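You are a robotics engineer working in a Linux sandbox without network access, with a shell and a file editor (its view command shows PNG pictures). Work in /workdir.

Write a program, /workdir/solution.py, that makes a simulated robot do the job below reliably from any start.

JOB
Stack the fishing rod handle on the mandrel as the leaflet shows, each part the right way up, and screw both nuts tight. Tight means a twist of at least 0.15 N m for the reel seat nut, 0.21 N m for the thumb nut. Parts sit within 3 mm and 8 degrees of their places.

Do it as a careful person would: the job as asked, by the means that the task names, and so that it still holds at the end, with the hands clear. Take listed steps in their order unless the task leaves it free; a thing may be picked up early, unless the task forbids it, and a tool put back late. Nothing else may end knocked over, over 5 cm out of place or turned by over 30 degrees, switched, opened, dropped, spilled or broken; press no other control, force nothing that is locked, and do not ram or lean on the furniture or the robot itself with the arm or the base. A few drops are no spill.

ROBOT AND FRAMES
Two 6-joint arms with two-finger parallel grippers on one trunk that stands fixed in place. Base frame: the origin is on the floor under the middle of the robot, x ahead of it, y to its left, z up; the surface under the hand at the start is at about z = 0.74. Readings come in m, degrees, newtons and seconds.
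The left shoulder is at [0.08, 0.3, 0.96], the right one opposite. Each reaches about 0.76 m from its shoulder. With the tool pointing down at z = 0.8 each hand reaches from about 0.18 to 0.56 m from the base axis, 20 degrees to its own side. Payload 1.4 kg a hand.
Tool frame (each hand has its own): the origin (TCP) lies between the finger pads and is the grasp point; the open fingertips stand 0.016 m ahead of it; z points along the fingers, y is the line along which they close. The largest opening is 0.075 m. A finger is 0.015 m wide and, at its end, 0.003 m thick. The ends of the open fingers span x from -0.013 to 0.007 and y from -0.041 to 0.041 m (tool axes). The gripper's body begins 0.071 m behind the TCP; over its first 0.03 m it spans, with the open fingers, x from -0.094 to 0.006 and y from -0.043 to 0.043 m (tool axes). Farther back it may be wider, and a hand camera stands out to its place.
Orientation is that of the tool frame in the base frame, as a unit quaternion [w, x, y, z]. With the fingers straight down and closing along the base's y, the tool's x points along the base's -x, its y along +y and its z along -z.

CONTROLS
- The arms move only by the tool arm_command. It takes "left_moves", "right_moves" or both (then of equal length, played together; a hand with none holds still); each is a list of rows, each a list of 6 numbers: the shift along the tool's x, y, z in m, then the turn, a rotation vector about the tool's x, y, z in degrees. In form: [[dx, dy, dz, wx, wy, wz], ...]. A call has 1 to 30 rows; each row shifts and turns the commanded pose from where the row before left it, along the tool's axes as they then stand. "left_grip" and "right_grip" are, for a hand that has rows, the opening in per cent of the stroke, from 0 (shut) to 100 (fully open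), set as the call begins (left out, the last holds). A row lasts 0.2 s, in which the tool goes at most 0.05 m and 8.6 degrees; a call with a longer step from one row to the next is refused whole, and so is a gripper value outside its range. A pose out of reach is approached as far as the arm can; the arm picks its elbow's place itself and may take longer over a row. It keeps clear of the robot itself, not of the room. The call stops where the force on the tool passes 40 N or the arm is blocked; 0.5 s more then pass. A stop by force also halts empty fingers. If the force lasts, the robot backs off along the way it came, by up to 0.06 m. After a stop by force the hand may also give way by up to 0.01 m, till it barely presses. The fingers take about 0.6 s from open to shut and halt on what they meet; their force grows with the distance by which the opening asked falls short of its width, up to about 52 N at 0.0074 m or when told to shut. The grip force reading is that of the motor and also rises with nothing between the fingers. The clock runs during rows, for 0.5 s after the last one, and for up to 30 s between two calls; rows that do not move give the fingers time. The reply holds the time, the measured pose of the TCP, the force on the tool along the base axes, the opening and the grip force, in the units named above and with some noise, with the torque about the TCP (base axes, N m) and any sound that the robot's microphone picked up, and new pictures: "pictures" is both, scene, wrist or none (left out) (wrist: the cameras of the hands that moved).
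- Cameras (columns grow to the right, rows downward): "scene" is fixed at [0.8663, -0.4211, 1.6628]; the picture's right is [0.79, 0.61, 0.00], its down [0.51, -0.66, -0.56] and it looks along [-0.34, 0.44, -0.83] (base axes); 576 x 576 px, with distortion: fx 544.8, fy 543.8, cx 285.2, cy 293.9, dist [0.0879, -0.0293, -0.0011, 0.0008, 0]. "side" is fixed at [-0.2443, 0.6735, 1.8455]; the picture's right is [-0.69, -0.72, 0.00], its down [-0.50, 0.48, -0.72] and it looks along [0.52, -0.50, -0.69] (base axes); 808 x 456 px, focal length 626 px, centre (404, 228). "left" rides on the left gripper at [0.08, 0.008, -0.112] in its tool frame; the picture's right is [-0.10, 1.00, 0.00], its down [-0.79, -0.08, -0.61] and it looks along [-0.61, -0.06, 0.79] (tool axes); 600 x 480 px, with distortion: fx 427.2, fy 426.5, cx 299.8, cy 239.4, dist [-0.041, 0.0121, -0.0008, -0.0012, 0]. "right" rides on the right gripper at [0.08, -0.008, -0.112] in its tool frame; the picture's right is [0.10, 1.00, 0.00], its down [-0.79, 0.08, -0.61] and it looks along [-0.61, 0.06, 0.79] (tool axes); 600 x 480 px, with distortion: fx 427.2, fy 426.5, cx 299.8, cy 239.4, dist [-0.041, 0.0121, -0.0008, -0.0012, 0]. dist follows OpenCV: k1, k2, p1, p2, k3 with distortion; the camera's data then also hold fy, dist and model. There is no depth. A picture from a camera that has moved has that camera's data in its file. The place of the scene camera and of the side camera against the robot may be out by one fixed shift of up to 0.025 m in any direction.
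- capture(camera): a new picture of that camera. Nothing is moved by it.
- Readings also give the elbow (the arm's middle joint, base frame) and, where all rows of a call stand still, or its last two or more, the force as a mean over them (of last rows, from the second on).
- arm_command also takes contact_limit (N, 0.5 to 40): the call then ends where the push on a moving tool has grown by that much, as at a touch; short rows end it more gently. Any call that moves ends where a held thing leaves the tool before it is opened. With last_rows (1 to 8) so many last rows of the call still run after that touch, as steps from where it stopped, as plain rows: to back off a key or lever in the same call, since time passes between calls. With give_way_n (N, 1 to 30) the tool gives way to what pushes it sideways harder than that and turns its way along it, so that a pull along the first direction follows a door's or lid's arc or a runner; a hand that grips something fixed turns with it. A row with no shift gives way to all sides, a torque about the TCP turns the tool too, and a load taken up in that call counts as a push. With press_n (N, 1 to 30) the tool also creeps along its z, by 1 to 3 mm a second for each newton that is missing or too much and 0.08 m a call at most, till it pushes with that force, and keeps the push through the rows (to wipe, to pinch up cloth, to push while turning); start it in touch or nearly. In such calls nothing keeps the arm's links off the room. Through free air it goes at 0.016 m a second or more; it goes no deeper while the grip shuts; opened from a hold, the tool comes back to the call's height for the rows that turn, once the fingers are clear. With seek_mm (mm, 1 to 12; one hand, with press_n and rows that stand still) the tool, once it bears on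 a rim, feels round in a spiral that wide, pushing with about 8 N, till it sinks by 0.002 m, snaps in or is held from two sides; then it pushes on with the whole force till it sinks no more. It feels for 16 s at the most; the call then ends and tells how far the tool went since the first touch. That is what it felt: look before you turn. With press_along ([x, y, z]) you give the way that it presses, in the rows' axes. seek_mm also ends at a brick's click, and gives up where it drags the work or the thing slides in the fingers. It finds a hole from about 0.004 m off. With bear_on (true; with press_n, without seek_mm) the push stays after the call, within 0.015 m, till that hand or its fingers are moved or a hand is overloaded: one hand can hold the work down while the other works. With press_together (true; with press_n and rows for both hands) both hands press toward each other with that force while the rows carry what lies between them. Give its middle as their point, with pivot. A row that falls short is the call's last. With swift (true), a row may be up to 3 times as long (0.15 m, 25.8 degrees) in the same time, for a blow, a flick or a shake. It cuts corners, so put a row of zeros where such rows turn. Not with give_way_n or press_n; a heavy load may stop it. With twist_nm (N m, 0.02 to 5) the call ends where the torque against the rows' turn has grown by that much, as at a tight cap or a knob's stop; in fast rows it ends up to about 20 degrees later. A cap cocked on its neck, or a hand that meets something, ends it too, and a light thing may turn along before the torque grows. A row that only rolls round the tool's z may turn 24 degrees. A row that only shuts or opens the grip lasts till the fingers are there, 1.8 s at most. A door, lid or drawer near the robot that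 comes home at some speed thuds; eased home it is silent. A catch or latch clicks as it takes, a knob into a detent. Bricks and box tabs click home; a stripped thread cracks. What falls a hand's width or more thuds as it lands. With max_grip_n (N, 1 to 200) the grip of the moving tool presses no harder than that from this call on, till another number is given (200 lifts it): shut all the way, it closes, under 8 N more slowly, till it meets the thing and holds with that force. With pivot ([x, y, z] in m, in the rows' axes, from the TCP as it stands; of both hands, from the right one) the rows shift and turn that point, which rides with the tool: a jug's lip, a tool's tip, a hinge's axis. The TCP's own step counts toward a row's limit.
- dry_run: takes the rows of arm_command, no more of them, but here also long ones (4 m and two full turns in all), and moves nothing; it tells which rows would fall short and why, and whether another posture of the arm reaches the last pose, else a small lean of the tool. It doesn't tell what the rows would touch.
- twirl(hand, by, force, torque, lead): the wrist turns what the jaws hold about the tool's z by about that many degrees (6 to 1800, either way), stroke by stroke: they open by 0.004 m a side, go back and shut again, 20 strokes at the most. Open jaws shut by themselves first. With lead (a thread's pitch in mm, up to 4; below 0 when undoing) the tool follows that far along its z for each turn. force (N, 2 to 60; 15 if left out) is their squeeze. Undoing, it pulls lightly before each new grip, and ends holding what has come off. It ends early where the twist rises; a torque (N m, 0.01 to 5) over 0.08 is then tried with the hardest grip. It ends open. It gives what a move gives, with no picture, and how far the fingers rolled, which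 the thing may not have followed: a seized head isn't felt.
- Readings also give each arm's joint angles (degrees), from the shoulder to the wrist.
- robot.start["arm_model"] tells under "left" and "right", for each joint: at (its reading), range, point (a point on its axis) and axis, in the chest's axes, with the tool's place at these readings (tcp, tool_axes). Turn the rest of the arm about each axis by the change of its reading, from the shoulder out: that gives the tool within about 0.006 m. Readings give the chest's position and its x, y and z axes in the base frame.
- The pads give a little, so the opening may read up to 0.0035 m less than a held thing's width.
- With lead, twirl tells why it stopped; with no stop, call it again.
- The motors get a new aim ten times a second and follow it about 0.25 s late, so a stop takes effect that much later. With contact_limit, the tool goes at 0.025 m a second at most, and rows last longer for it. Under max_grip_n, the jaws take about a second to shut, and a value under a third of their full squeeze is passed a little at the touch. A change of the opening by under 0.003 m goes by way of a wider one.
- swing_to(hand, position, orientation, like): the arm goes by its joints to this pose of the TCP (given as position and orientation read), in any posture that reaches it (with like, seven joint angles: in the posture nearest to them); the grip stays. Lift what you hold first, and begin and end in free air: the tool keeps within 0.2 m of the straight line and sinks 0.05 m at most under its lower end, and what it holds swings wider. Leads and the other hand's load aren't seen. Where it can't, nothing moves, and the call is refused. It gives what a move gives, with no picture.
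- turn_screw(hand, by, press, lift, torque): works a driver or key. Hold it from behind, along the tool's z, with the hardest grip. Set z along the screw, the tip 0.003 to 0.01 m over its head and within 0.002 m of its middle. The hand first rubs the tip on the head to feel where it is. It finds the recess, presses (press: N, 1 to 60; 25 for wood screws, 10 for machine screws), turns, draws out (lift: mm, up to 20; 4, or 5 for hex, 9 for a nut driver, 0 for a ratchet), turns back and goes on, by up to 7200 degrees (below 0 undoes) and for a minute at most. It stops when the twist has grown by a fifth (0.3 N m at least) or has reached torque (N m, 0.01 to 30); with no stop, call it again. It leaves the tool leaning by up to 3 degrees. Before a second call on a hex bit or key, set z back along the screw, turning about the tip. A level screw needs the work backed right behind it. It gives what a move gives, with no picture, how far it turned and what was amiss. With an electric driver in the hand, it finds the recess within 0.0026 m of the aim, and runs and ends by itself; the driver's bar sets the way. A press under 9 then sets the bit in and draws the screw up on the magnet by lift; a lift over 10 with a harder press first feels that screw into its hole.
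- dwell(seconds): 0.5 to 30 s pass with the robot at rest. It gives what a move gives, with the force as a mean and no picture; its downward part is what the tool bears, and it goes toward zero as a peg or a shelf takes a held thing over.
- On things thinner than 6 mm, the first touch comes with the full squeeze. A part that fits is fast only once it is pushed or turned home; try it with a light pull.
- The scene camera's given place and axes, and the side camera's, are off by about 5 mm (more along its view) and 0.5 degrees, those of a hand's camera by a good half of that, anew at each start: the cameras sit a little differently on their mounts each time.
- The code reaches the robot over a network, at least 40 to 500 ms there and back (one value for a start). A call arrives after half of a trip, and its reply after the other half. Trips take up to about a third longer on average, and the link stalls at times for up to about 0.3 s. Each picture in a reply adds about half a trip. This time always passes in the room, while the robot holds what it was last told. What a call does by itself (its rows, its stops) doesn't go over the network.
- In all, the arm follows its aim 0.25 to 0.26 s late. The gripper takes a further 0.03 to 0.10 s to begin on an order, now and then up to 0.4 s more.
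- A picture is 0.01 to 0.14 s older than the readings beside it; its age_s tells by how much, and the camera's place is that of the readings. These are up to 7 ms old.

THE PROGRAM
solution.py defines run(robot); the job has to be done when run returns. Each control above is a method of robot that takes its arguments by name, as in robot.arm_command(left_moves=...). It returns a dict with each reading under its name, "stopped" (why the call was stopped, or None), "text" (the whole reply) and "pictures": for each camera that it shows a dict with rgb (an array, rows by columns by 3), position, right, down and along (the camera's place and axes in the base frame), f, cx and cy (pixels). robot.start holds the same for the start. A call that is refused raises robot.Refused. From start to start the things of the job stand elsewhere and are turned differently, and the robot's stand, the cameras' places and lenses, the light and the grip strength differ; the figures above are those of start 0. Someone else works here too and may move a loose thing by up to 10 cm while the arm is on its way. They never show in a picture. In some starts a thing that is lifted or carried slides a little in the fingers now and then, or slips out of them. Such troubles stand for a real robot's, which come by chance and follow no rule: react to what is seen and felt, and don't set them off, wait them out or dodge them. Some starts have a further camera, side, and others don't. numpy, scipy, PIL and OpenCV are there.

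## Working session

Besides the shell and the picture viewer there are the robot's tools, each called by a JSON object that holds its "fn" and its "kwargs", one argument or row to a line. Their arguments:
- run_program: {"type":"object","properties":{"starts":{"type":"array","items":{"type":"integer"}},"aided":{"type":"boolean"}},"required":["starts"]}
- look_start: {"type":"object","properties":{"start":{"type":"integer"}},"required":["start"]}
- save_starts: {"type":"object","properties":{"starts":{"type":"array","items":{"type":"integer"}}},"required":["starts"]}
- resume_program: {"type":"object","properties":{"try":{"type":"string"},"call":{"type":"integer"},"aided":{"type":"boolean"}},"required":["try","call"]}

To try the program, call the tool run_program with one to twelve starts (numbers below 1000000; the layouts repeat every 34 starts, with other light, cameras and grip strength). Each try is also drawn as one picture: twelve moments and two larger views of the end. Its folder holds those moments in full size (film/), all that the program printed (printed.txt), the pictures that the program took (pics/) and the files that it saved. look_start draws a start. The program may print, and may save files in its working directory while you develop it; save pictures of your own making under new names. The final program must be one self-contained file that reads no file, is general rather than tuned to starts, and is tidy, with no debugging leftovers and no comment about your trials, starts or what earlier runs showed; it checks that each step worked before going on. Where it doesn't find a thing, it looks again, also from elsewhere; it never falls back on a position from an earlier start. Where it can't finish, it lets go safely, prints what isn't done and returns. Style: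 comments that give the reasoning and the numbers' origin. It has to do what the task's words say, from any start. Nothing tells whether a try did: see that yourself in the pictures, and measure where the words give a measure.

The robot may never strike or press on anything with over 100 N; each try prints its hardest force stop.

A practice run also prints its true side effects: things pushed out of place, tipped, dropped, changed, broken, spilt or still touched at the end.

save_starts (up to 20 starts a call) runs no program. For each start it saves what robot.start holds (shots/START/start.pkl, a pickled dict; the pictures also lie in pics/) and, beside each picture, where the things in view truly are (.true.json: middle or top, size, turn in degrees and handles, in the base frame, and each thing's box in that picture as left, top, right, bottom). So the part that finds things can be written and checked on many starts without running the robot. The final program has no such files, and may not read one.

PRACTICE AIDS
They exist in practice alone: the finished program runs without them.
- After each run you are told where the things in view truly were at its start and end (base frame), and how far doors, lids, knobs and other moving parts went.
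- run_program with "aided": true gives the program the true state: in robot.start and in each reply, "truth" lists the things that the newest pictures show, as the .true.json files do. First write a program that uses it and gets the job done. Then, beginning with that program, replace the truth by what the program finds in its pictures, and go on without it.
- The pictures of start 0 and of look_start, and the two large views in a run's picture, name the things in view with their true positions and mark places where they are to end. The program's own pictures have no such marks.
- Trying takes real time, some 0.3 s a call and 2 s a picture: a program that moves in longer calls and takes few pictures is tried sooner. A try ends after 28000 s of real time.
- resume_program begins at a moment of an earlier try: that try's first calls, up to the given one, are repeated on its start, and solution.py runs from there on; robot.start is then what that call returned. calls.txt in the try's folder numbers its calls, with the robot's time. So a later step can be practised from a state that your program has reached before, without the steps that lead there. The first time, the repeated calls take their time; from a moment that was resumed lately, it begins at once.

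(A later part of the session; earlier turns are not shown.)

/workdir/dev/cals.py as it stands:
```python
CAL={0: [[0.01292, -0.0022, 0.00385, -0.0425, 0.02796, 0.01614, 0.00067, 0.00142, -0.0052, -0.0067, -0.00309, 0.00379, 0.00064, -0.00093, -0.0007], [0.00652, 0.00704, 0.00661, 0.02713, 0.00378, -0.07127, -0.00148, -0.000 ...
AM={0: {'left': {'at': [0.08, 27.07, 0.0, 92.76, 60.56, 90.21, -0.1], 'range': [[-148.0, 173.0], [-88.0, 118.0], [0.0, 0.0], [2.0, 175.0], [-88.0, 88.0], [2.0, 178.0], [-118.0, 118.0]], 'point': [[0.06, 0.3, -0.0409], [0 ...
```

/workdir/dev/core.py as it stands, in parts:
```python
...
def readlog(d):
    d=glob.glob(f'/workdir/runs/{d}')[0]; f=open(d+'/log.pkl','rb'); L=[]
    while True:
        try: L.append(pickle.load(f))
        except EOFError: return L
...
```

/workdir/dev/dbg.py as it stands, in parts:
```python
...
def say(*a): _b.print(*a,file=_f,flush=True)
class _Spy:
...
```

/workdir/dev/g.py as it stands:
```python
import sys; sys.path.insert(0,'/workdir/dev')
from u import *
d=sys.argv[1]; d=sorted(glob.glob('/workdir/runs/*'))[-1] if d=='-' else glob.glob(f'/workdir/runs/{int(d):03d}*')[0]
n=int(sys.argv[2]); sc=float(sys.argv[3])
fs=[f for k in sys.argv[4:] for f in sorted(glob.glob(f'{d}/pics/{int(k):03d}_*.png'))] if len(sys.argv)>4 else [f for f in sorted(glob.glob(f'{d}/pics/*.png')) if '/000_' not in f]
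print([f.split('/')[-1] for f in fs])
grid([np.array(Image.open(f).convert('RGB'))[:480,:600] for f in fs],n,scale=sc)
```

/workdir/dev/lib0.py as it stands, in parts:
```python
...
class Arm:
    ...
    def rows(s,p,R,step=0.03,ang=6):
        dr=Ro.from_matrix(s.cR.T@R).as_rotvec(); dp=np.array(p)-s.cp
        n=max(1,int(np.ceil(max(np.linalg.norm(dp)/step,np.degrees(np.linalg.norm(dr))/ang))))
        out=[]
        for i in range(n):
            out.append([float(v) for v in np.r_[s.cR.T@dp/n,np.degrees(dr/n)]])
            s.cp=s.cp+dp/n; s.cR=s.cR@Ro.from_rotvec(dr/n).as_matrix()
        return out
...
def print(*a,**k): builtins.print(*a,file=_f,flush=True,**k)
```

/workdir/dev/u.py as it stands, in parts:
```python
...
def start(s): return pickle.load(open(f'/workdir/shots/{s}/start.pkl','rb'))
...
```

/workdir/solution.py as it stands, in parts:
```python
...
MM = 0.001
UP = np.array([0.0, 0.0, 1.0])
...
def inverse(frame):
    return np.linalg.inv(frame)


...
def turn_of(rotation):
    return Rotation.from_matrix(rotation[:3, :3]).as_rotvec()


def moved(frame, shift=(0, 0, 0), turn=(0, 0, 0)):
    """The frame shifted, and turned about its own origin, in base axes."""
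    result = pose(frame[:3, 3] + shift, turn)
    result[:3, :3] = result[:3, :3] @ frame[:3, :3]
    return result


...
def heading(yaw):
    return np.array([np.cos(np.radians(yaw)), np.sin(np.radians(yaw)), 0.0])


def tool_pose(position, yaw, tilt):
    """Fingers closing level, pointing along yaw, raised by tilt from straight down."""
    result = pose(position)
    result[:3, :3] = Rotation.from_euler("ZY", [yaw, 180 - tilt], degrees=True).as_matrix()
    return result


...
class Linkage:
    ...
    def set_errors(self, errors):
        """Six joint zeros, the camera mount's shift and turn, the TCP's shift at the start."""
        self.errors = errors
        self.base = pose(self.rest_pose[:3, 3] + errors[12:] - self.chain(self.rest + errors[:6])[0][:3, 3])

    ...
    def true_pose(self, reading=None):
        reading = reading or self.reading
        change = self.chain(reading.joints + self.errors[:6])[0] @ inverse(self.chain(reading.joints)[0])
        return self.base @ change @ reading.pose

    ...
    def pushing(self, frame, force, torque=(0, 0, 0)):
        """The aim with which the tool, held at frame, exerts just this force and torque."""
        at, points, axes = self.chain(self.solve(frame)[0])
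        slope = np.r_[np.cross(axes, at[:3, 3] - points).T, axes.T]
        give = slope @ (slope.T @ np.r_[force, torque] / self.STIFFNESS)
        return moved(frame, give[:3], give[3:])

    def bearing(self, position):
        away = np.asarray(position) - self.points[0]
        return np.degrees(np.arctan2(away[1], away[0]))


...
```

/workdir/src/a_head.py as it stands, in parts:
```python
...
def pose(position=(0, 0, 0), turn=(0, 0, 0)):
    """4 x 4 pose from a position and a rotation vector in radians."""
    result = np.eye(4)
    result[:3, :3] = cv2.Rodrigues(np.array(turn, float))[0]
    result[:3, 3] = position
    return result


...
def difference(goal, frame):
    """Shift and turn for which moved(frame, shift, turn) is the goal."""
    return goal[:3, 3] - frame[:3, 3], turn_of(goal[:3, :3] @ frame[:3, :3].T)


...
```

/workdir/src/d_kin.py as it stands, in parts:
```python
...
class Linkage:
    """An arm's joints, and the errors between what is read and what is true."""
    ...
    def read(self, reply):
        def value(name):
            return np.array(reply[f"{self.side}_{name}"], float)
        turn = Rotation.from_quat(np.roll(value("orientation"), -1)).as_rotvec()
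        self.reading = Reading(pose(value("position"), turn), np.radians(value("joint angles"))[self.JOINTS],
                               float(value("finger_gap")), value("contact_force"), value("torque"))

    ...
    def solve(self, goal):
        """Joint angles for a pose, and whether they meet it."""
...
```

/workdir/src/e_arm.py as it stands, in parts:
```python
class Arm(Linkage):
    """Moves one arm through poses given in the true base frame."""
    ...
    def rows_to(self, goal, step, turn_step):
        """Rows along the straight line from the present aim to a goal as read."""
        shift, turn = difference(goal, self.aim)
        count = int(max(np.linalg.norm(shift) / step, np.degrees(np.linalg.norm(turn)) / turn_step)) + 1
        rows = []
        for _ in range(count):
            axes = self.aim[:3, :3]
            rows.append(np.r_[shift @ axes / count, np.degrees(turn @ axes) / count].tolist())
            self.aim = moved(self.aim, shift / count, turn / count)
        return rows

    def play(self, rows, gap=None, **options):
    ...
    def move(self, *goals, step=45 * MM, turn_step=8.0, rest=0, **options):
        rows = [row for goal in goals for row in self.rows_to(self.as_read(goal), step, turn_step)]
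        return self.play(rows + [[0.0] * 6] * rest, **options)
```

View /workdir/start0/pics/000_scene.png

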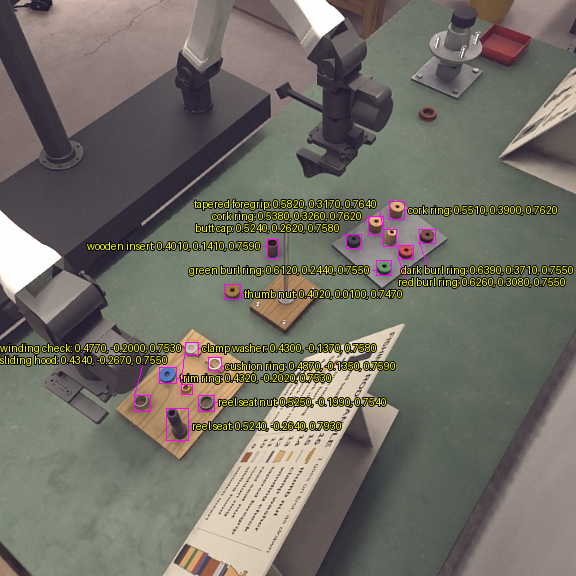

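```bash
cd /workdir && ls runs && cat runs/008_start0/out.txt | head -60 | cut -c1-260
```

```text
003_start5
004_start0
005_start0
006_start0
006_start3
006_start4
006_start8
007_start0
007_start8
008_start0
009_start8
True
  #1 arm t37/1 L1 [ 494.4   69.7 1040.4] F[ 1.6 -0.3  2.1] Tz0.0 g26.6/52
  #2 arm t38/3 L4 [ 495.7   68.5 1033.6] F[-0.2 -0.3  0.5] Tz-0.01 g26.6/52
  #3 arm t41/7 L13 [ 495.7   70.3 1027.9] F[ 1.  -0.1 -0.8] Tz0.0 g26.6/52
R -2.4 -2.4 [-1.2 -2.1  2.6] F[1.5 0.5 2.1] | [ 0.4 -2.6 -4.1] F[-0.  -0.4  0.5] | [ -0.3  -1.  -10. ] F[ 0.9  0.4 -0.8]
  #4 arm t43/10 L5 [ 499.6   69.4 1043.1] F[-1.2  0.6 -1.4] Tz0.03 g26.6/52
  #5 arm t44/11 L1 [ 497.5   70.6 1041.2] F[ 1.4 -0.9  0.5] Tz0.01 g26.6/52
  #6 arm t45/12 L4 [ 497.8   70.9 1034.7] F[-2.3 -0.3  4. ] Tz0.02 g26.6/52
  #7 arm t48/17 L13 [ 496.3   71.3 1027.9] F[-1.2  0.3 -0.3] Tz0.0 g26.6/52
R -2.4 -1.2 [1.1 0.1 3.4] F[ 1.7 -0.1  0.5] | [ 1.1  0.6 -3. ] F[-1.9 -1.4  4. ] | [ -0.2   0.2 -10. ] F[-1.2 -0.3 -0.3]
  #8 arm t50/19 L5 [ 500.    69.9 1041.2] F[ 1.   0.9 -1. ] Tz0.0 g26.6/52
  #9 arm t51/21 L1 [ 497.8   71.5 1039.3] F[ 1.  -1.1  0.6] Tz-0.02 g26.6/53
  #10 arm t52/22 L4 [ 497.9   70.2 1034.9] F[-3.2  1.5  6.6] Tz-0.03 g26.6/52
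  #11 arm t55/27 L13 [ 496.7   70.5 1028.8] F[-1.5  0.3 -1.7] Tz-0.03 g26.6/52
R -2.4 0 [0.9 1.1 1.5] F[ 1.4 -0.5  0.6] | [ 1.5  0.  -2.8] F[-3.5 -0.2  6.6] | [ 0.5 -0.3 -9.1] F[-1.5 -0.5 -1.7]
  #12 arm t57/29 L4 [ 499.4   69.7 1041.7] F[-0.4  0.1 -0.3] Tz0.02 g26.6/52
  #13 arm t57/30 L1 [ 498.2   72.3 1041. ] F[ 1.9 -1.   0.8] Tz-0.01 g26.6/52
  #14 arm t59/31 L4 [ 500.9   71.  1036.5] F[-0.5  0.   2.9] Tz0.0 g26.6/52
  #15 arm t62/34 L13 [ 505.7   69.  1036.4] F[-0.1  0.7  0. ] Tz-0.02 g26.6/52
R -2.4 1.2 [0.9 2.  3.2] F[2.1 0.  0.8] | [ 3.8  2.1 -1.2] F[-0.4 -0.2  2.9] | [ 8.9  2.6 -1.2] F[-0.4  0.6  0. ]
  #16 arm t64/37 L5 [ 510.4   67.5 1042.3] F[-1.2  0.5  0.1] Tz-0.05 g26.6/52
  #17 arm t64/37 L1 [ 501.3   72.4 1041.4] F[-0.1  0.8 -1. ] Tz-0.02 g26.6/52
  #18 arm t66/39 L4 [ 503.3   70.8 1036.2] F[ 0.5 -0.1  4.9] Tz-0.06 g26.6/52
  #19 arm t69/42 L13 [ 507.5   69.1 1035.9] F[-2.3  1.8  3.3] Tz0.02 g26.6/52
R -2.4 2.4 [3.6 3.6 3.6] F[-0.5  0.7 -1. ] | [ 5.9  3.1 -1.4] F[0.5 0.2 4.9] | [10.4  3.6 -1.7] F[-2.9  0.5  3.3]
  #20 arm t70/44 L5 [ 511.8   67.8 1042.4] F[-2.5 -0.3 -1.2] Tz-0.01 g26.6/52
  #21 arm t71/45 L1 [ 499.8   68.5 1038.9] F[ 0.2 -0.7 -0.1] Tz-0.04 g26.6/52
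  #22 arm t73/47 L4 [ 501.8   65.7 1036.3] F[0.5 0.4 3.9] Tz0.0 g26.6/52
  #23 arm t76/50 L13 [ 506.    64.2 1036. ] F[-2.1  0.3  1.3] Tz0.0 g26.6/52
R -1.2 -2.4 [ 4.1 -0.6  1.2] F[ 0.5 -0.5 -0.1] | [ 7.  -2.2 -1.3] F[0.2 0.6 3.9] | [11.4 -1.6 -1.5] F[-2.  -0.7  1.3]
  #24 arm t77/53 L5 [ 510.3   62.7 1041.2] F[-0.2  0.8 -1.2] Tz0.03 g26.6/52
  #25 arm t78/53 L1 [ 499.5   69.5 1040.1] F[-1.  -0.2 -2.7] Tz0.02 g26.6/51
  #26 arm t80/55 L4 [ 498.9   69.3 1035.9] F[-2.8 -0.2  6.8] Tz0.02 g26.6/52
  #27 arm t83/58 L13 [ 499.    70.4 1034.8] F[-5.1  2.2  7.1] Tz-0.01 g26.6/52
R -1.2 -1.2 [3.3 0.1 2.3] F[-0.8 -0.7 -2.7] | [ 2.9 -0.3 -1.8] F[-2.4 -1.5  6.8] | [ 2.5  0.7 -3. ] F[-5.5 -0.5  7.1]
  #28 arm t84/60 L4 [ 502.1   68.4 1042.9] F[-1.9  1.2 -0.3] Tz-0.02 g26.6/52
  #29 arm t85/61 L1 [ 499.5   69.7 1041.1] F[ 1.6 -0.1  0.3] Tz-0.01 g26.6/52
  #30 arm t86/63 L4 [ 502.7   69.1 1036.5] F[ 0.1 -0.3  3.5] Tz0.01 g26.6/52
  #31 arm t90/66 L13 [ 507.    67.4 1036.1] F[-3.4  0.1  2.5] Tz0.01 g26.6/52
R -1.2 0 [3.3 0.3 3.3] F[1.5 0.7 0.3] | [ 6.2  1.3 -1.1] F[ 0.2 -0.2  3.5] | [10.8  1.8 -1.5] F[-3.  -1.5  2.5]
  #32 arm t91/69 L5 [ 512.7   65.1 1042. ] F[ 0.3 -0.9 -0.4] Tz0.03 g26.6/52
  #33 arm t92/70 L1 [ 500.8   69.3 1041.4] F[ 2.  -1.3  1.7] Tz-0.02 g26.6/52
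  #34 arm t93/71 L4 [ 504.1   69.9 1036.3] F[-0.5 -0.2  4. ] Tz0.0 g26.6/52
  #35 arm t96/74 L13 [ 509.2   67.6 1036.5] F[1.1 0.  4.9] Tz0.01 g26.6/52
R -1.2 1.2 [4.6 0.5 3.6] F[ 2.4 -0.2  1.7] | [ 7.   2.7 -1.3] F[-0.3 -0.4  4. ] | [12.6  3.  -1.1] F[1.  0.5 4.9]
  #36 arm t98/77 L5 [ 514.5   65.7 1041.7] F[-1.2  0.7 -0.1] Tz0.02 g26.6/52
  #37 arm t99/78 L1 [ 502.3   71.6 1041.4] F[ 0.  -0.3  1.2] Tz-0.01 g26.6/52
  #38 arm t100/79 L4 [ 504.7   70.8 1036.3] F[-0.5  0.8  4.3] Tz0.03 g26.6/52
  #39 arm t103/82 L13 [ 509.2   68.1 1035.9] F[-0.3  0.5  5.4] Tz-0.04 g26.6/52
R -1.2 2.4 [4.8 3.3 3.6] F[ 0.1 -0.3  1.2] | [ 7.2  3.8 -1.3] F[-0.8  0.5  4.3] | [12.3  3.5 -1.6] F[-0.5  0.3  5.4]
  #40 arm t105/84 L5 [ 513.2   67.  1041.6] F[-0.4  1.   0.5] Tz-0.02 g26.6/52
  #41 arm t106/85 L1 [ 498.9   66.9 1039.2] F[ 2.2 -1.1  0.5] Tz-0.01 g26.6/52
  #42 arm t107/86 L4 [ 501.5   65.4 1036.5] F[-1.3  0.3  3.8] Tz-0.01 g26.6/52
  #43 arm t110/89 L13 [ 506.4   63.1 1036.1] F[-1.6  1.4  0.6] Tz-0.02 g26.6/52
R 0 -2.4 [ 4.  -2.5  1.5] F[2.5 0.1 0.5] | [ 6.9 -2.6 -1.1] F[-1.3 -0.4  3.8] | [12.2 -2.4 -1.4] F[-2.1  0.5  0.6]
  #44 arm t112/92 L5 [ 512.2   62.  1041.9] F[-1.2  0.2 -0.8] Tz0.04 g26.6/52
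  #45 arm t113/93 L1 [ 501.5   68.7 1040.3] F[ 1.  -1.2 -0.1] Tz-0.02 g26.6/52
  #46 arm t114/95 L4 [ 503.    67.2 1036.2] F[ 0.3 -0.8  5.3] Tz-0.01 g26.6/52
  #47 arm t117/99 L13 [ 508.4   64.6 1036.3] F[0.4 0.  4.1] Tz0.04 g26.6/52
R 0 -1.2 [5.5 0.3 2.5] F[ 1.5 -0.6 -0.1] | [ 7.4 -0.3 -1.4] F[ 0.6 -0.6  5.3] | [13.3 -0.1 -1.2] F[0.4 0.2 4.1]
```

```bash
cd /workdir && cat > /tmp/t1.py <<'E'
import sys; sys.path.insert(0,'/workdir/dev')
from core import *
exec(open('/workdir/dev/cals.py').read())
L=readlog('008_start0'); st=L[0][2]; a=Linkage(st,'left'); aim=a.reading.pose
np.set_printoptions(precision=2,suppress=True,linewidth=200)
for i,(n,kw,r) in enumerate(L[1:],1):
    for row in kw['left_moves']:
        aim=aim@pose(row[:3],np.radians(row[3:]))
    a.read(r)
    q=a.solve(aim)[0]; q2=a.solve(a.reading.pose)[0]
    s,t=difference(a.reading.pose,aim)
    if i%4==1 or i<16: print(i,s*1e3,np.degrees(t),np.degrees(q2-q),r['stopped'])
print(L[3][2]['text'][:1500])
E
python3 /tmp/t1.py
```

```text
1 [ 1.16 -0.34 -1.4 ] [-0.14 -0.12 -0.06] [-0.07  0.1   0.29 -0.56 -0.15 -0.04] None
2 [ 2.45 -1.53  1.8 ] [ 0.01 -0.38  0.05] [ 0.11  0.41 -0.75  0.01  0.24 -0.02] None
3 [ 5.23 -0.97  1.42] [-0.5  -0.87 -0.17] [-0.27  0.37 -0.23 -1.13 -0.35 -0.27] None
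4 [ 3.91 -0.91  0.21] [-0.29 -0.34  0.14] [-0.15  0.54 -0.49 -0.48 -0.07  0.07] None
5 [ 3.71 -0.47 -0.61] [ 0.03  0.1  -0.01] [-0.19  0.89 -1.08  0.29 -0.16 -0.13] None
6 [ 3.99 -0.17  2.89] [-0.41 -0.58 -0.01] [-0.28  0.3  -0.63 -0.37 -0.28 -0.12] None
7 [ 3.74 -2.35  0.4 ] [-0.47 -0.36 -0.21] [-0.08  0.58 -0.53 -0.58 -0.39 -0.02] None
8 [ 3.73 -1.4  -1.73] [-0.41 -0.31 -0.15] [-0.18  0.49  0.02 -0.97 -0.39 -0.06] None
9 [ 3.45 -0.61 -2.51] [-0.35  0.05 -0.06] [-0.28  0.63 -0.16 -0.58 -0.47  0.01] None
10 [ 3.53 -1.9   3.08] [-0.94 -0.55 -0.22] [-0.25  0.22 -0.44 -0.7  -0.74  0.12] None
11 [ 4.03 -2.47  1.14] [-0.48 -0.41 -0.25] [-0.09  0.62 -0.72 -0.48 -0.42 -0.06] None
12 [ 2.74 -0.81 -1.23] [-0.27 -0.19 -0.09] [-0.15  0.38 -0.04 -0.63 -0.28 -0.05] None
13 [ 3.29 -0.85 -0.82] [-0.19  0.01 -0.12] [-0.2   0.69 -0.65 -0.12 -0.35 -0.08] None
14 [ 5.97 -2.14  4.68] [-0.76 -0.96  0.03] [-0.2   0.53 -1.03 -0.71 -0.29  0.07] None
15 [10.06 -4.74  7.23] [-1.25 -2.14 -0.11] [-0.12  0.65 -1.03 -2.09 -0.27 -0.04] None
17 [ 5.83 -1.79 -0.42] [-0.6  -0.15 -0.15] [-0.35  1.05 -1.02 -0.44 -0.69  0.01] None
21 [ 5.5  -0.98 -2.9 ] [-0.33 -0.6  -0.21] [-0.29  0.61  0.27 -1.55 -0.38 -0.33] None
25 [ 4.65 -1.01 -1.7 ] [-0.38 -0.21 -0.16] [-0.3   0.73 -0.35 -0.74 -0.5  -0.14] None
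29 [ 4.09 -1.85 -0.71] [-0.55 -0.06 -0.26] [-0.26  0.78 -0.66 -0.42 -0.69 -0.01] None
33 [ 4.83 -3.29 -0.42] [-0.22 -0.1  -0.1 ] [ 0.03  1.19 -1.34 -0.04 -0.16  0.06] None
37 [ 5.77 -2.03 -0.42] [-0.38 -0.32 -0.15] [-0.22  1.03 -0.97 -0.51 -0.41 -0.1 ] None
41 [ 3.54 -2.02 -2.6 ] [-0.22 -0.37 -0.31] [-0.06  0.54  0.13 -1.1  -0.29 -0.23] None
45 [ 5.59 -1.25 -1.5 ] [-0.26 -0.35 -0.21] [-0.28  0.9  -0.58 -0.74 -0.4  -0.28] None
49 [ 6.83 -1.79 -1.81] [-0.5  -0.29 -0.2 ] [-0.37  1.17 -0.83 -0.82 -0.63 -0.15] None
53 [ 5.97 -0.63 -1.81] [-0.13 -0.38  0.08] [-0.26  0.93 -0.57 -0.76 -0.09 -0.16] None
57 [ 5.81 -2.07 -1.32] [-0.34 -0.59 -0.11] [-0.15  0.83 -0.38 -1.13 -0.22 -0.14] None
61 [ 6.68 -1.16 -0.99] [-0.16 -0.38 -0.16] [-0.32  1.15 -1.04 -0.51 -0.33 -0.35] None
65 [ 5.03 -2.99 -1.8 ] [-0.09 -0.55 -0.13] [ 0.08  0.88 -0.43 -0.98  0.08 -0.16] None
69 [ 6.77 -3.13 -0.6 ] [-0.29 -0.72 -0.05] [-0.03  1.08 -0.83 -1.02 -0.01 -0.11] None
73 [ 6.81 -2.07 -2.61] [-0.17 -0.48 -0.15] [-0.19  1.16 -0.63 -1.02 -0.2  -0.28] None
77 [ 6.75 -2.51 -2.32] [-0.19 -0.47  0.2 ] [-0.05  1.19 -0.73 -0.97  0.13  0.07] None
81 [ 7.03 -3.9  -1.89] [-0.28 -0.46  0.05] [ 0.03  1.39 -1.08 -0.84  0.03  0.08] None
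85 [ 6.07 -4.03 -3.1 ] [-0.48 -0.67  0.11] [ 0.09  0.94 -0.04 -1.72  0.06  0.22] None
89 [ 8.51 -4.57 -4.6 ] [-0.5  -0.29 -0.2 ] [-0.13  1.76 -0.99 -1.26 -0.45  0.01] None
93 [ 7.85 -4.41 -1.31] [-0.39 -0.32 -0.15] [-0.05  1.7  -1.67 -0.48 -0.29  0.01] None
97 [ 7.89 -3.65 -4.21] [-0.15 -0.33  0.21] [ 0.01  1.64 -0.99 -1.01  0.17  0.14] None
time_s: 41.4
left_position: [0.4957, 0.0703, 1.0279]
left_orientation: [0.383, 0.235, 0.888, -0.103]
left_contact_force: [1.0, -0.1, -0.8]
left_torque: [-0.07, 0.02, 0.0]
left_finger_gap: 0.0266
left_finger_force: 52.1
left_joint angles: [27.3, 16.7, 0.0, 84.3, 32.3, 88.1, -1.5]
left_elbow: [0.1451, 0.256, 1.2131]
right_position: [0.4325, -0.0142, 1.0405]
right_orientation: [0.396, -0.362, 0.82, 0.199]
right_contact_force: [-0.8, 0.2, -0.4]
right_torque: [0.01, -0.02, 0.0]
right_finger_gap: 0.0749
right_finger_force: 0.2
right_joint angles: [33.4, 8.3, 0.0, 95.1, 25.3, 76.4, -7.7]
right_elbow: [0.109, -0.268, 1.2211]
left joints allow a turn about the tool's z of: [120.0, -120.0]
chest position: [0.0001, 0.0, 0.9599]
chest axes: [[1.0, 0.0, 0.0], [0.0, 1.0, 0.0], [0.0, 0.0, 1.0]]
```

```bash
cd /workdir && cat > /tmp/t1.py <<'E'
import sys; sys.path.insert(0,'/workdir/dev')
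from core import *
L=readlog('007_start8'); st=L[0][2]
np.set_printoptions(precision=1,suppress=True,linewidth=200)
for side in('left','right'):
  a=Linkage(st,side); aim=a.reading.pose; c=0
  for i,(n,kw,r) in enumerate(L[1:],1):
    if side+'_moves' not in kw: continue
    for row in kw[side+'_moves']:
        aim=aim@pose(row[:3],np.radians(row[3:]))
    a.read(r)
    q=a.solve(aim)[0]; q2=a.solve(a.reading.pose)[0]
    s,t=difference(a.reading.pose,aim); c+=1
    if c%4==0 or r['stopped']: print(side[0],i,aim[:3,3]*1e3,s*1e3,np.degrees(q2-q),a.reading.force,r['stopped'])
    if r['stopped']: aim=a.reading.pose
E
python3 /tmp/t1.py
```

```text
l 4 [469.6 263.2 763.3] [-0.1  0.4 -0.4] [-0.   0.1 -0.1  0.1  0.  -0.1] [-0.5 -0.7  0.9] None
l 10 [ 502.4   69.7 1047.2] [-0.1 -0.7 -1.4] [ 0.1  0.   0.3 -0.3  0.2  0.3] [-1.   0.3 -0.6] None
l 14 [501.6  70.4 925.8] [-0.4 -0.7 -0.3] [-0.1  0.  -0.   0.  -0.4  0.2] [-0.5 -0.5  0.3] None
l 18 [594.4 356.2 766.1] [-1.2  0.6 -0.8] [-0.  -0.   0.   0.3  0.2 -0.2] [-0.8 -0.2  0.7] None
l 22 [ 500.2   68.9 1044.7] [-0.3  0.3 -1.4] [ 0.1  0.1 -0.   0.2  0.2 -0.2] [ 0.6 -0.7  0.7] None
l 27 [498.8  69.3 925.4] [ 0.3  0.1 -0.7] [ 0.   0.1 -0.  -0.   0.1 -0.1] [ 0.3 -0.6  0.2] None
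l 31 [488.1 322.3 768.7] [-1.2  0.5 -1.2] [-0.1  0.1  0.1  0.1 -0.1 -0. ] [-1.2  0.4  0. ] None
l 35 [ 500.2   68.9 1047.7] [ 0.4  0.9 -2.1] [-0.1  0.1  0.3 -0.2  0.1 -0. ] [0.  0.1 0.7] None
l 40 [ 500.6   69.1 1049.3] [ 1.   0.6 -1.7] [-0.1 -0.1  0.7 -0.8 -0.  -0.1] [-0.5  0.1  0.1] None
l 44 [420.7 111.7 925.2] [-0.   0.5 -2. ] [-0.2  0.2  0.1 -0.2 -0.4 -0.1] [ 1.1 -1.4  0.7] None
l 48 [556.5 235.3 763.7] [-0.2  1.9 -1.1] [-0.2  0.1  0.3 -0.6 -0.1 -0.3] [0.7 0.5 0.1] None
l 53 [ 498.3   71.4 1019.6] [-0.3  0.4 -3.7] [ 0.   0.2  0.3 -0.1  0.2 -0. ] [ 1.  -0.8  0.3] None
l 57 [492.8 379.3 799.4] [-0.8  2.7 -1.6] [-0.4  0.3 -0.3  0.5 -0.2 -0.7] [-0.2 -0.4  0.4] None
l 61 [507.6 382.1 804.4] [ 0.1  1.7 -3.6] [-0.2  0.7 -0.2 -0.3 -0.1 -0.3] [ 0.3  0.5 -0.5] None
l 66 [ 500.    66.8 1051.1] [ 0.7  2.  -3.9] [-0.3 -0.2  1.1 -0.9 -0.3 -0.5] [-0.5  1.  -1. ] None
l 70 [498.6  67.2 928.5] [-0.   2.2 -2.9] [-0.3 -0.   0.7 -0.7 -0.2 -0.2] [-0.4  0.4  0.9] None
l 74 [576.4 293.7 764.7] [-1.4  3.2 -3.2] [-0.4  0.4 -0.1  0.2 -0.4 -0.7] [0. 0. 1.] None
l 79 [ 502.1   69.  1044.7] [-0.6  1.4 -4. ] [-0.  -0.   0.7 -0.2  0.1 -0.4] [-0.9  1.  -1.6] None
l 83 [502.3  67.7 927.8] [10.7 -5.8 89.7] [-0.1 -5.3 -9.4  8.  -0.5 -0.2] [-4.4  1.4  0.6] stopped in row 6 (left hand): the force on the tool passed its limit at 42 N (the readings are from after the stop); the commanded pose is now the measured one
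l 114 [387.  199.1 800.8] [-6.   3.5 -1.7] [-0.1 -0.8  0.6  1.4  0.2 -0.5] [-0.3 -0.1 -0.3] None
l 118 [401.4 194.6 805.8] [-5.7  2.5 -1.7] [-0.  -0.6  0.7  0.8  0.  -0.5] [ 0.2 -0.6 -1.2] None
l 124 [ 502.    70.2 1037.4] [-2.9 -0.7 -6. ] [ 0.3  0.6 -0.3  1.1  0.3 -0.1] [ 1.3 -1.2 -0.1] None
l 129 [422.2 112.8 927.2] [-4.4  1.1 -3.4] [ 0.2 -0.   0.1  1.1  0.1 -0.1] [ 0.7  0.7 -0.4] None
r 88 [ 468.6 -190.8  768.1] [0.5 0.7 2.9] [ 0.  -0.6  0.   0.3 -0.1  0.1] [-0.9  0.5  0.7] None
r 94 [ 499.4   61.5 1056.5] [-2.1  1.1  1.5] [ 0.3 -0.2  0.   0.1  0.2  0. ] [-2.9 -1.9 -0.9] None
r 98 [502.9  62.4 936.5] [0.3 1.5 4.5] [ 0.  -0.5  0.4 -0.8 -0.2 -0.1] [-0.3  0.1  0. ] None
r 102 [ 509.  -294.6  798.1] [ 0.2 -0.5  1.3] [-0.2 -0.3 -0.1  0.4 -0.2 -0. ] [-0.3  0.4  0.5] None
r 107 [ 496.4   58.8 1086.3] [-1.6 -0.5  1.2] [ 0.2 -0.4  0.4 -0.1  0.4 -0. ] [-1.2 -1.4 -1.2] None
r 111 [500.2  61.2 937.9] [  9.7  10.9 120.4] [ 0.1 -7.4 -8.2  4.2 -0.2  0.4] [-15.1 -13.4   7.2] stopped in row 9 (right hand): the force on the tool passed its limit at 45 N (the readings are from after the stop); the commanded pose is now the measured one
r 130 [ 418.5 -248.8  803.8] [-4.4 -5.6 -4.1] [-0.7  0.1  0.5  0.4 -0.1 -1.1] [-0.3 -0.3  1. ] None
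r 134 [ 433.3 -246.8  809.1] [-4.4 -4.2 -5.4] [-0.4  0.5  0.6 -0.2  0.  -0.9] [ 1.4  0.1 -1.9] None
r 140 [ 497.5   62.4 1066. ] [  0.2  -0.3 -11. ] [-0.   0.8  0.3  0.2  0.1  0. ] [-1.1 -0.3 -0.7] None
r 145 [499.1  63.8 967. ] [-2.3 -2.  -9.6] [0.  0.5 0.6 0.2 0.2 0. ] [-0.5 -0.4  1.1] None
r 149 [ 550.8 -155.9  776.2] [-3.9 -3.6 -6.9] [-0.2  0.5  0.8 -0.5  0.  -0.1] [-0.8 -1.5  0.9] None
r 154 [ 494.1   59.6 1051. ] [-0.3 -0.3 -9.1] [-0.1  0.5  0.6 -0.1 -0.1  0.2] [-1.4 -1.5 -0.9] None
r 159 [495.7  61.  971.3] [-1.3 -1.4 -5.5] [-0.1  0.1  0.8 -0.3 -0.1  0.2] [-0.8 -1.5  0.9] None
r 163 [ 547.5 -239.4  775. ] [-3.6 -5.1 -3.5] [-0.5  0.   0.6  0.1  0.1 -0.7] [-0.9 -0.2  2.5] None
r 167 [ 490.3   58.5 1057. ] [ 0.5 -0.6 -8.9] [-0.1  0.3  1.1 -0.7 -0.   0.2] [1.4 0.4 2.7] None
r 172 [ 500.1   62.7 1003.5] [ -2.7  -2.5 -11.5] [0.  0.4 1.1 0.1 0.2 0.3] [0.2 0.3 0.2] None
```

```bash
cd /workdir && head -c 900 runs/008_start0/calls.txt; echo; cat > /tmp/t1.py <<'E'
import sys; sys.path.insert(0,'/workdir/dev')
from core import *
np.set_printoptions(precision=2,suppress=True,linewidth=200)
for run,N in (('008_start0',100),('007_start8',82)):
 L=readlog(run)[:N]; st=L[0][2]
 for ds,dt in((9,9),(4,9),(4,4),(4,2),(4,1),(9,1),(9,2),(5,2),(3,1)):
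  side='left';a=Linkage(st,side); aim=a.reading.pose; E=[]
  for i,(n,kw,r) in enumerate(L[1:],1):
    if side+'_moves' not in kw: continue
    for row in kw[side+'_moves']:
        aim=aim@pose(np.round(row[:3],ds),np.radians(np.round(row[3:],dt)))
    a.read(r)
    if run[2]=='7' or i%4==1: E.append(difference(a.reading.pose,aim)[0]*1e3)
  E=np.array(E); print(run,ds,dt,E.mean(0),E.std(0),E[-5:].mean(0)-E[:5].mean(0))
E
python3 /tmp/t1.py
```

```text
1 3.0 s arm_command
2 4.3 s arm_command
3 5.2 s arm_command
4 6.8 s arm_command
5 7.9 s arm_command
6 11.0 s arm_command
7 14.4 s arm_command
8 14.5 s capture
9 15.3 s arm_command
10 16.1 s arm_command
11 18.3 s arm_command
12 21.1 s arm_command
13 22.5 s arm_command
14 23.7 s arm_command
15 26.7 s arm_command
16 27.9 s arm_command
17 28.9 s arm_command
18 30.5 s arm_command
19 31.8 s arm_command
20 35.9 s arm_command
21 36.0 s capture
22 36.8 s arm_command
23 38.2 s arm_command
24 41.4 s arm_command
25 43.0 s arm_command
26 43.7 s arm_command
27 45.1 s arm_command
28 48.3 s arm_command
29 49.9 s arm_command
30 50.6 s arm_command
31 52.0 s arm_command
32 55.2 s arm_command
33 56.6 s arm_command
34 57.4 s arm_command
35 58.7 s arm_command
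36 61.9 s arm_command
37 63.5 s arm_command
38 64.3 s arm_command
39 65.7 s arm_command
40 68.9 s arm_command
41 70.4 s arm_command
42 71.2 s arm_comman
008_start0 9 9 [ 5.58 -2.14 -1.77] [1.67 1.27 1.11] [ 3.98 -3.3  -1.87]
008_start0 4 9 [ 3.75 -1.08 -0.72] [0.96 0.7  0.94] [ 1.05 -1.06 -0.27]
008_start0 4 4 [ 3.75 -1.08 -0.72] [0.96 0.7  0.94] [ 1.05 -1.06 -0.27]
008_start0 4 2 [ 3.76 -1.06 -0.72] [0.96 0.7  0.94] [ 1.07 -1.04 -0.26]
008_start0 4 1 [ 3.81 -0.66 -0.48] [0.96 0.65 0.95] [ 1.22 -0.46  0.2 ]
008_start0 9 1 [ 5.64 -1.73 -1.53] [1.71 1.1  1.03] [ 4.14 -2.72 -1.41]
008_start0 9 2 [ 5.59 -2.12 -1.77] [1.68 1.26 1.11] [ 4.01 -3.28 -1.86]
008_start0 5 2 [ 5.63 -1.91 -1.51] [1.72 1.17 1.04] [ 4.15 -2.96 -1.44]
008_start0 3 1 [ 3.11  2.05 10.87] [2.   1.5  6.56] [ 1.92  2.71 16.85]
007_start8 9 9 [-0.33  1.01 -2.15] [0.76 1.   1.16] [ 0.17  1.35 -3.14]
007_start8 4 9 [-0.64 -0.24 -0.55] [0.75 0.59 0.7 ] [ 0.35 -0.88 -0.26]
007_start8 4 4 [-0.64 -0.24 -0.55] [0.75 0.59 0.7 ] [ 0.35 -0.88 -0.25]
007_start8 4 2 [-0.57 -0.2  -0.43] [0.72 0.56 0.69] [ 0.43 -0.57  0.03]
007_start8 4 1 [-1.79 -0.64 -1.44] [1.28 0.89 0.95] [ 0.08 -2.37 -1.89]
007_start8 9 1 [-1.48  0.61 -3.04] [1.28 1.34 1.39] [-0.09 -0.16 -4.77]
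007_start8 9 2 [-0.26  1.05 -2.03] [0.72 1.03 1.11] [ 0.25  1.66 -2.85]
007_start8 5 2 [-0.16  1.11 -2.12] [0.72 1.06 1.16] [ 0.36  1.76 -3.01]
007_start8 3 1 [ -1.41 -10.62 -12.24] [3.39 5.1  6.06] [  1.52 -17.23 -20.12]
```

```bash
cd /workdir && python3 - <<'E'
s=open('src/e_arm.py').read()
old=s[s.index("        rows = []\n"):s.index("        return rows\n")]
new='''        origin, rows = self.aim, []
        for share in np.arange(1, count + 1) / count:
            change = inverse(self.aim) @ moved(origin, share * shift, share * turn)
            # The robot rounds each row; rounding here too keeps the aim from drifting.
            row = np.r_[change[:3, 3].round(4), np.degrees(turn_of(change)).round(1)]
            self.aim = self.aim @ pose(row[:3], np.radians(row[3:]))
            rows.append(row.tolist())
'''
open('src/e_arm.py','w').write(s.replace(old,new))
E
cat > dev/e5.py <<'E'
M=np.array([0.5,0.060,1.026])
def grasp(foot,yaw,tilt,low):
    t=np.radians(tilt)
    return tool_pose(np.array(foot)-0.007*heading(yaw)+UP*(low*MM+0.016*np.cos(t)+0.0055*np.sin(t)),yaw,tilt)
def run(robot):
    s=8
    robot.start['arm_model']=AM[s]
    robot=_Spy(robot); L,R=A=[Arm(robot,'left'),Arm(robot,'right')]
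    for a,e in zip(A,CAL[s]): a.set_errors(np.array(e))
    def tr(r,n): return ([(t['centre'],t['yaw'],t['tilt']) for t in r['truth'] if t['name']==n]+[None])[0]
    say([(t['name'],t['centre']) for t in robot.capture(camera='scene')['truth']])
    c=np.array(tr(robot.start,'reel seat nut')[0]); g0=moved(R.true_pose(),np.r_[M[:2]-c[:2],0]); y0=R.bearing(M); say('y0',y0)
    gl=grasp([*M[:2],.878],-90,70,1)
    L.move(moved(gl,-.08*heading(-90)+UP*.05),moved(gl,-.05*heading(-90)),gap=.05,rest=1,pictures='both')
    L.move(gl,step=.01,rest=1,pictures='both')
    L.move(rest=1,gap=0,pictures='wrist')
    def about(g,d): return pose(M,UP*np.radians(d))@pose(-M)@g
    def look(t):
        r=robot.capture(camera='right'); say('R',t,tr(r,'reel seat nut'),tr(r,'reel seat'),R.true_pose()[2,3]*1e3,R.reading.force,R.reading.torque*100)
    look('0')
    R.move(moved(g0,-UP*.008),step=.002); look('down'); h=R.true_pose()
    R.move(*[R.pushing(h,-2.5*UP+1.5*heading(y0+p)) for p in range(180,180+720,60)],R.pushing(h,-2.5*UP)); look('wig')
    at=0; g=moved(g0,UP*(R.true_pose()[2,3]-g0[2,3]))
    for k in range(4):
        R.move(*[R.pushing(about(g,d),-2.5*UP*(k<1)) for d in np.arange(at,-45.1,-7.5)]); look('turned')
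        g=moved(g0,UP*(R.true_pose()[2,3]-g0[2,3]))
        R.move(about(g,-45),gap=.04,rest=1,pictures='scene' if k==0 else 'none'); 
        R.move(*[about(g,d) for d in np.arange(-45,45.1,7.5)]); at=45
        R.move(rest=1,gap=0,max_grip_n=20); look('regrip')
E
cat src/[a-e]_*.py dev/dbg.py dev/cals.py dev/e5.py > solution.py
```

```text
(no output)
```

{"fn": "resume_program", "kwargs": {
  "try": "007_start8",
  "call": 172,
  "aided": true
}}

```text
start 8: the program ran to its end; ended at 379 s after 33 calls; force stops 0; side effects: rod seat is still touched; picture: runs/010_start8/film.png
truly, at the start (base frame, m): butt cap middle [0.474, 0.261, 0.758], turned -108.0 degrees; dark burl ring middle [0.6, 0.356, 0.755], turned -108.0 degrees; cork ring middle [0.494, 0.322, 0.762], turned -108.0 degrees; green burl ring middle [0.559, 0.233, 0.755], turned -108.0 degrees; cork ring middle [0.514, 0.384, 0.762], turned -108.0 degrees; red burl ring middle [0.58, 0.294, 0.755], turned -108.0 degrees; trim ring middle [0.475, -0.191, 0.753], turned -121.0 degrees; reel seat middle [0.518, -0.294, 0.793], turned -121.0 degrees; wooden insert middle [0.405, 0.189, 0.759], turned -72.0 degrees; sliding hood middle [0.441, -0.247, 0.755], turned -121.0 degrees; cushion ring middle [0.557, -0.165, 0.759], turned -121.0 degrees; tapered foregrip middle [0.537, 0.308, 0.764], turned -108.0 degrees; winding check middle [0.513, -0.215, 0.753], turned -121.0 degrees; clamp washer middle [0.509, -0.136, 0.758], turned -121.0 degrees; reel seat nut middle [0.555, -0.239, 0.754], turned -121.0 degrees; thumb nut middle [0.343, 0.064, 0.747], turned -76.0 degrees
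truly, at the end (base frame, m): butt cap middle [0.5, 0.06, 0.773], turned -138.0 degrees; dark burl ring middle [0.5, 0.06, 0.788], turned -138.0 degrees; cork ring middle [0.5, 0.06, 0.807], turned -138.0 degrees; green burl ring middle [0.5, 0.06, 0.826], turned -143.0 degrees; cork ring middle [0.5, 0.06, 0.845], turned -143.0 degrees; red burl ring middle [0.5, 0.06, 0.864], turned -140.0 degrees; trim ring middle [0.5, 0.06, 0.874], turned -118.0 degrees; reel seat middle [0.5, 0.06, 0.923], turned 18.0 degrees; wooden insert middle [0.5, 0.06, 0.914], turned -90.0 degrees; sliding hood middle [0.5, 0.06, 0.939], turned -99.0 degrees; cushion ring middle [0.5, 0.06, 0.948], turned -63.0 degrees; tapered foregrip middle [0.537, 0.308, 0.764], turned -108.0 degrees; winding check middle [0.514, -0.216, 0.753], turned -121.0 degrees; clamp washer middle [0.509, -0.137, 0.758], turned -121.0 degrees; reel seat nut middle [0.5, 0.059, 0.963], turned 173.0 degrees; thumb nut middle [0.343, 0.064, 0.747], turned -76.0 degrees
```

```bash
cd /workdir && cat runs/010_start8/out.txt | cut -c1-240 | tail -n +3; python3 dev/g.py 10 4 0.55
```

```text
y0 39.281605825618165
  #2 arm t320/7 L10 [505.6 115.9 890.8] F[-0.3  0.   1. ] Tz-0.02 g49.6/0 scene left
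  #3 arm t323/11 L6 [506.2  67.  887.4] F[-1.   0.7  0.2] Tz-0.03 g49.6/0 scene left
  #4 arm t324/16 L1 [506.9  67.2 887.9] F[ 0.  -1.3  0.3] Tz0.0 g23.2/60 left
  #5 cap t0/20 right
R 0 ([0.5, 0.059, 0.974], -90.0, 3) ([0.5, 0.06, 0.922], 24.0, 0) 984.4198100781285 [ 0.4  0.3 -0.3] [-1.  2.  0.]
  #6 arm t327/33 R5 [497.6  62.1 986. ] F[-1.7 -0.4  1.2] Tz-0.01 g24.4/60
  #7 cap t0/35 right
R down ([0.5, 0.061, 0.969], -89.0, 2) ([0.5, 0.06, 0.922], 24.0, 0) 978.5729428147778 [-1.7 -0.4  1.2] [-5.  4. -1.]
  #8 arm t330/49 R13 [496.1  62.1 981.8] F[3.6 3.6 1. ] Tz-0.01 g24.4/60
  #9 cap t0/51 right
R wig ([0.5, 0.06, 0.964], -89.0, 1) ([0.5, 0.06, 0.923], 23.0, 1) 974.5188863004039 [3.6 3.6 1. ] [ 6.  0. -1.]
  #10 arm t333/62 R7 [491.4  66.2 981.9] F[-4.2 -9.8  1.6] Tz1.83 g24.2/60
  #11 cap t0/64 right
R turned ([0.499, 0.06, 0.968], -131.0, 1) ([0.5, 0.06, 0.927], 20.0, 1) 976.6085898552159 [-4.2 -9.8  1.6] [ 172. -104.  183.]
  #12 arm t335/69 R2 [489.2  58.8 983.5] F[-3.9 -7.   2.6] Tz0.88 g39.8/0 scene
  #13 arm t339/81 R13 [500.5  65.  984.6] F[-4.  -1.1 -0.6] Tz-0.02 g40.2/0
  #14 arm t341/86 R1 [501.2  65.2 983.9] F[0.5 0.8 0.5] Tz0.0 g24.4/16
  #15 cap t0/90 right
R regrip ([0.5, 0.059, 0.964], -117.0, 1) ([0.5, 0.06, 0.924], 19.0, 1) 977.7478267051798 [0.5 0.8 0.5] [ 4. -2.  0.]
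  #16 arm t345/99 R13 [495.8  66.  983.6] F[-0.2 -8.3 -0.5] Tz2.1 g24.0/16
  #17 cap t0/101 right
R turned ([0.5, 0.059, 0.965], 160.0, 1) ([0.5, 0.06, 0.925], 18.0, 1) 978.1558751459883 [-0.2 -8.3 -0.5] [  90. -103.  210.]
  #18 arm t347/104 R2 [492.9  58.7 984.5] F[-0.9 -6.9  0.4] Tz0.97 g39.6/0
  #19 arm t350/112 R13 [500.8  64.4 986.5] F[-3.  -1.4 -0.8] Tz0.03 g40.0/0
  #20 arm t354/130 R1 [502.1  68.1 989.9] F[-1.4  0.  -0.3] Tz0.02 g7.8/18
  #21 cap t0/133 right
R regrip ([0.5, 0.059, 0.963], 173.0, 1) ([0.5, 0.06, 0.923], 18.0, 1) 983.5797122272772 [-1.4  0.  -0.3] [-2. 13.  2.]
  #22 arm t358/154 R13 [501.1  65.6 989.3] F[ 2.2 -2.1 -0.6] Tz0.1 g7.6/17
  #23 cap t0/157 right
R turned ([0.5, 0.059, 0.963], 173.0, 1) ([0.5, 0.06, 0.923], 18.0, 1) 983.8296079257077 [ 2.2 -2.1 -0.6] [-1.  1. 10.]
  #24 arm t360/164 R2 [494.7  58.5 991.3] F[-0.2 -2.5  0. ] Tz0.03 g39.6/0
  #25 arm t363/186 R13 [500.7  64.9 991.3] F[2.7 1.5 1.3] Tz0.0 g39.6/0
  #26 arm t366/201 R1 [501.   65.2 991.2] F[3.7 2.2 3.8] Tz0.19 g8.0/33
  #27 cap t0/205 right
R regrip ([0.5, 0.059, 0.963], 173.0, 1) ([0.5, 0.06, 0.923], 18.0, 1) 985.0306363616071 [3.7 2.2 3.8] [-23.  31.  19.]
  #28 arm t370/223 R13 [494.7  65.7 990.5] F[4.  0.2 0.2] Tz0.07 g7.8/32
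  #29 cap t0/226 right
R turned ([0.5, 0.059, 0.963], 173.0, 1) ([0.5, 0.06, 0.923], 18.0, 1) 985.167787362559 [4.  0.2 0.2] [0. 5. 7.]
  #30 arm t372/235 R2 [493.   57.7 991.5] F[-1.6 -2.  -0.7] Tz0.02 g39.6/0
  #31 arm t376/254 R13 [501.5  64.6 993.6] F[0.4 1.  1.1] Tz-0.01 g39.8/0
  #32 arm t379/270 R1 [501.5  64.1 991.3] F[-0.8 -1.   0.5] Tz0.13 g8.0/21
  #33 cap t0/273 right
R regrip ([0.5, 0.059, 0.963], 173.0, 1) ([0.5, 0.06, 0.923], 18.0, 1) 985.1618226496644 [-0.8 -1.   0.5] [-15.  20.  13.]
['208_right.png', '209_scene.png', '210_left.png', '210_scene.png', '211_left.png', '211_scene.png', '212_left.png', '213_right.png', '215_right.png', '217_right.png', '219_right.png', '220_scene.png', '223_right.png', '225_right.png', '230_right.png', '232_right.png', '236_right.png', '238_right.png', '243_right.png']
```

View /tmp/a.png

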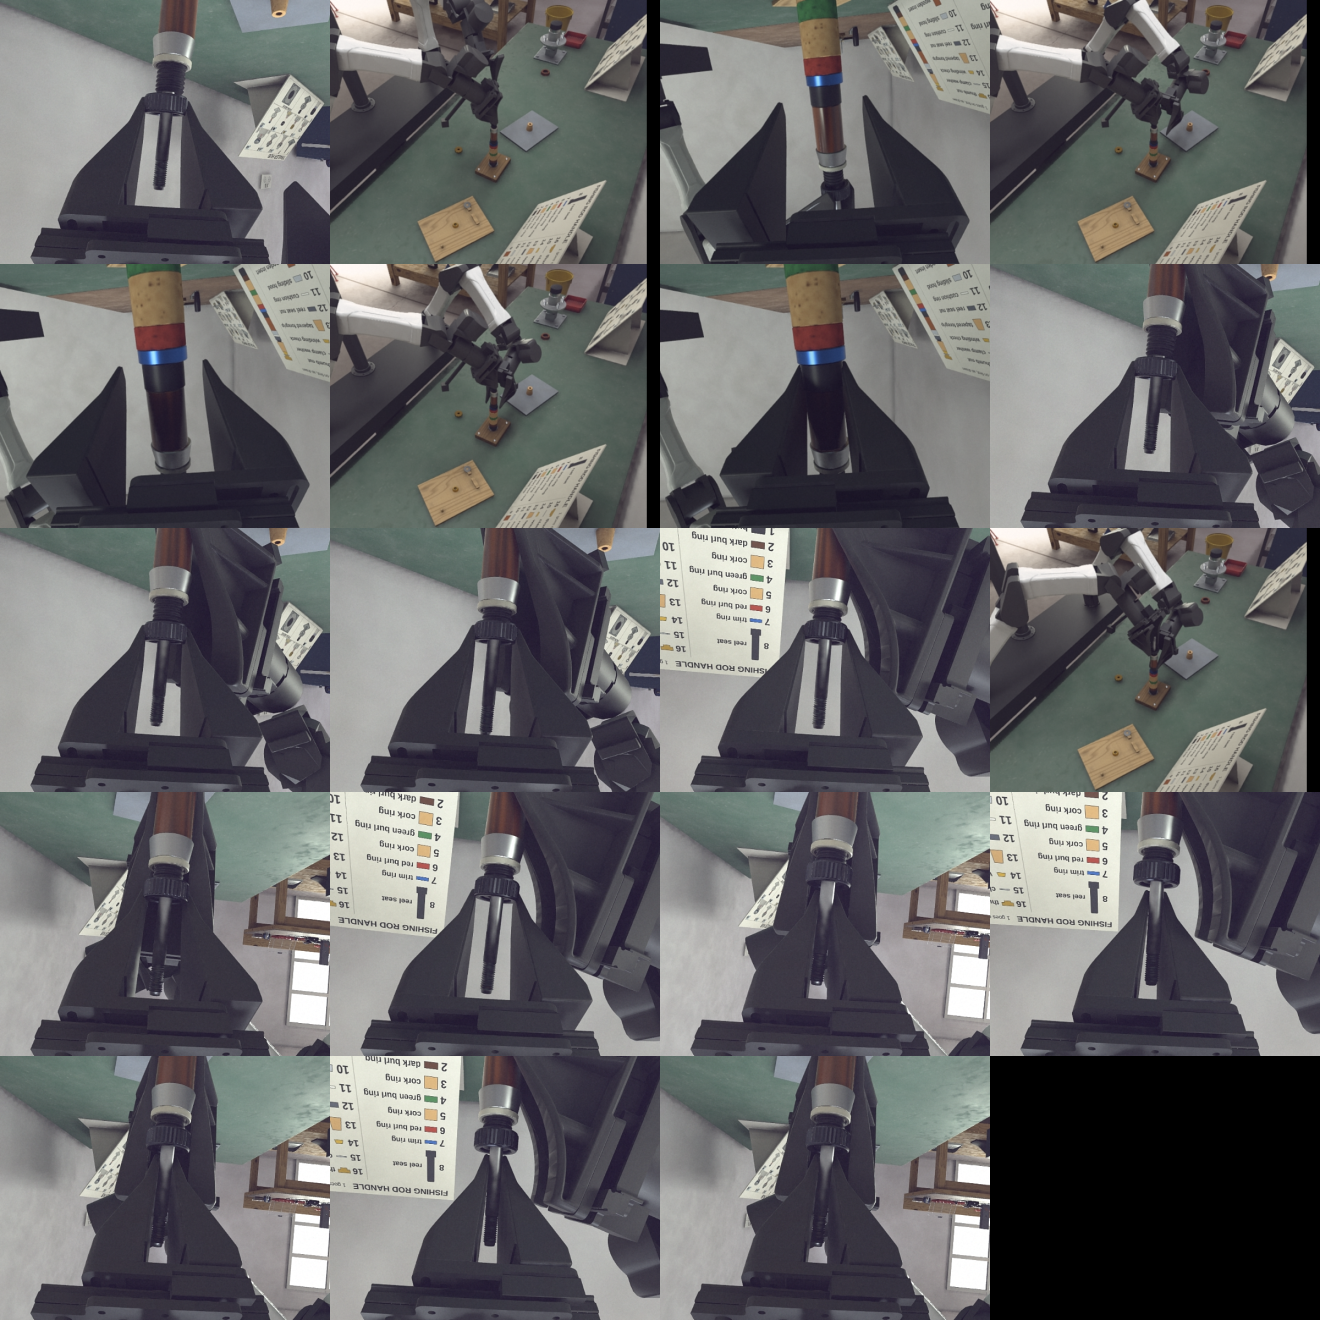

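```bash
cd /workdir && cat > dev/e6.py <<'E'
def run(robot):
    robot=_Spy(robot); L,R=A=[Arm(robot,'left'),Arm(robot,'right')]
    for a,e in zip(A,CAL[8]): a.set_errors(np.array(e))
    R.move(tool_pose([.35,-.25,1.0],45,30),tool_pose([.35,-.08,1.08],90,52))
    for yaw,gap in((0,.075),(-90,.075),(-90,.024),(90,.024)):
        L.move(tool_pose([.35,.22,.86],yaw,0),gap=gap,rest=2); robot.capture(camera='right')
E
cat src/[a-e]_*.py dev/dbg.py dev/cals.py dev/e6.py > solution.py
```

```text
(no output)
```

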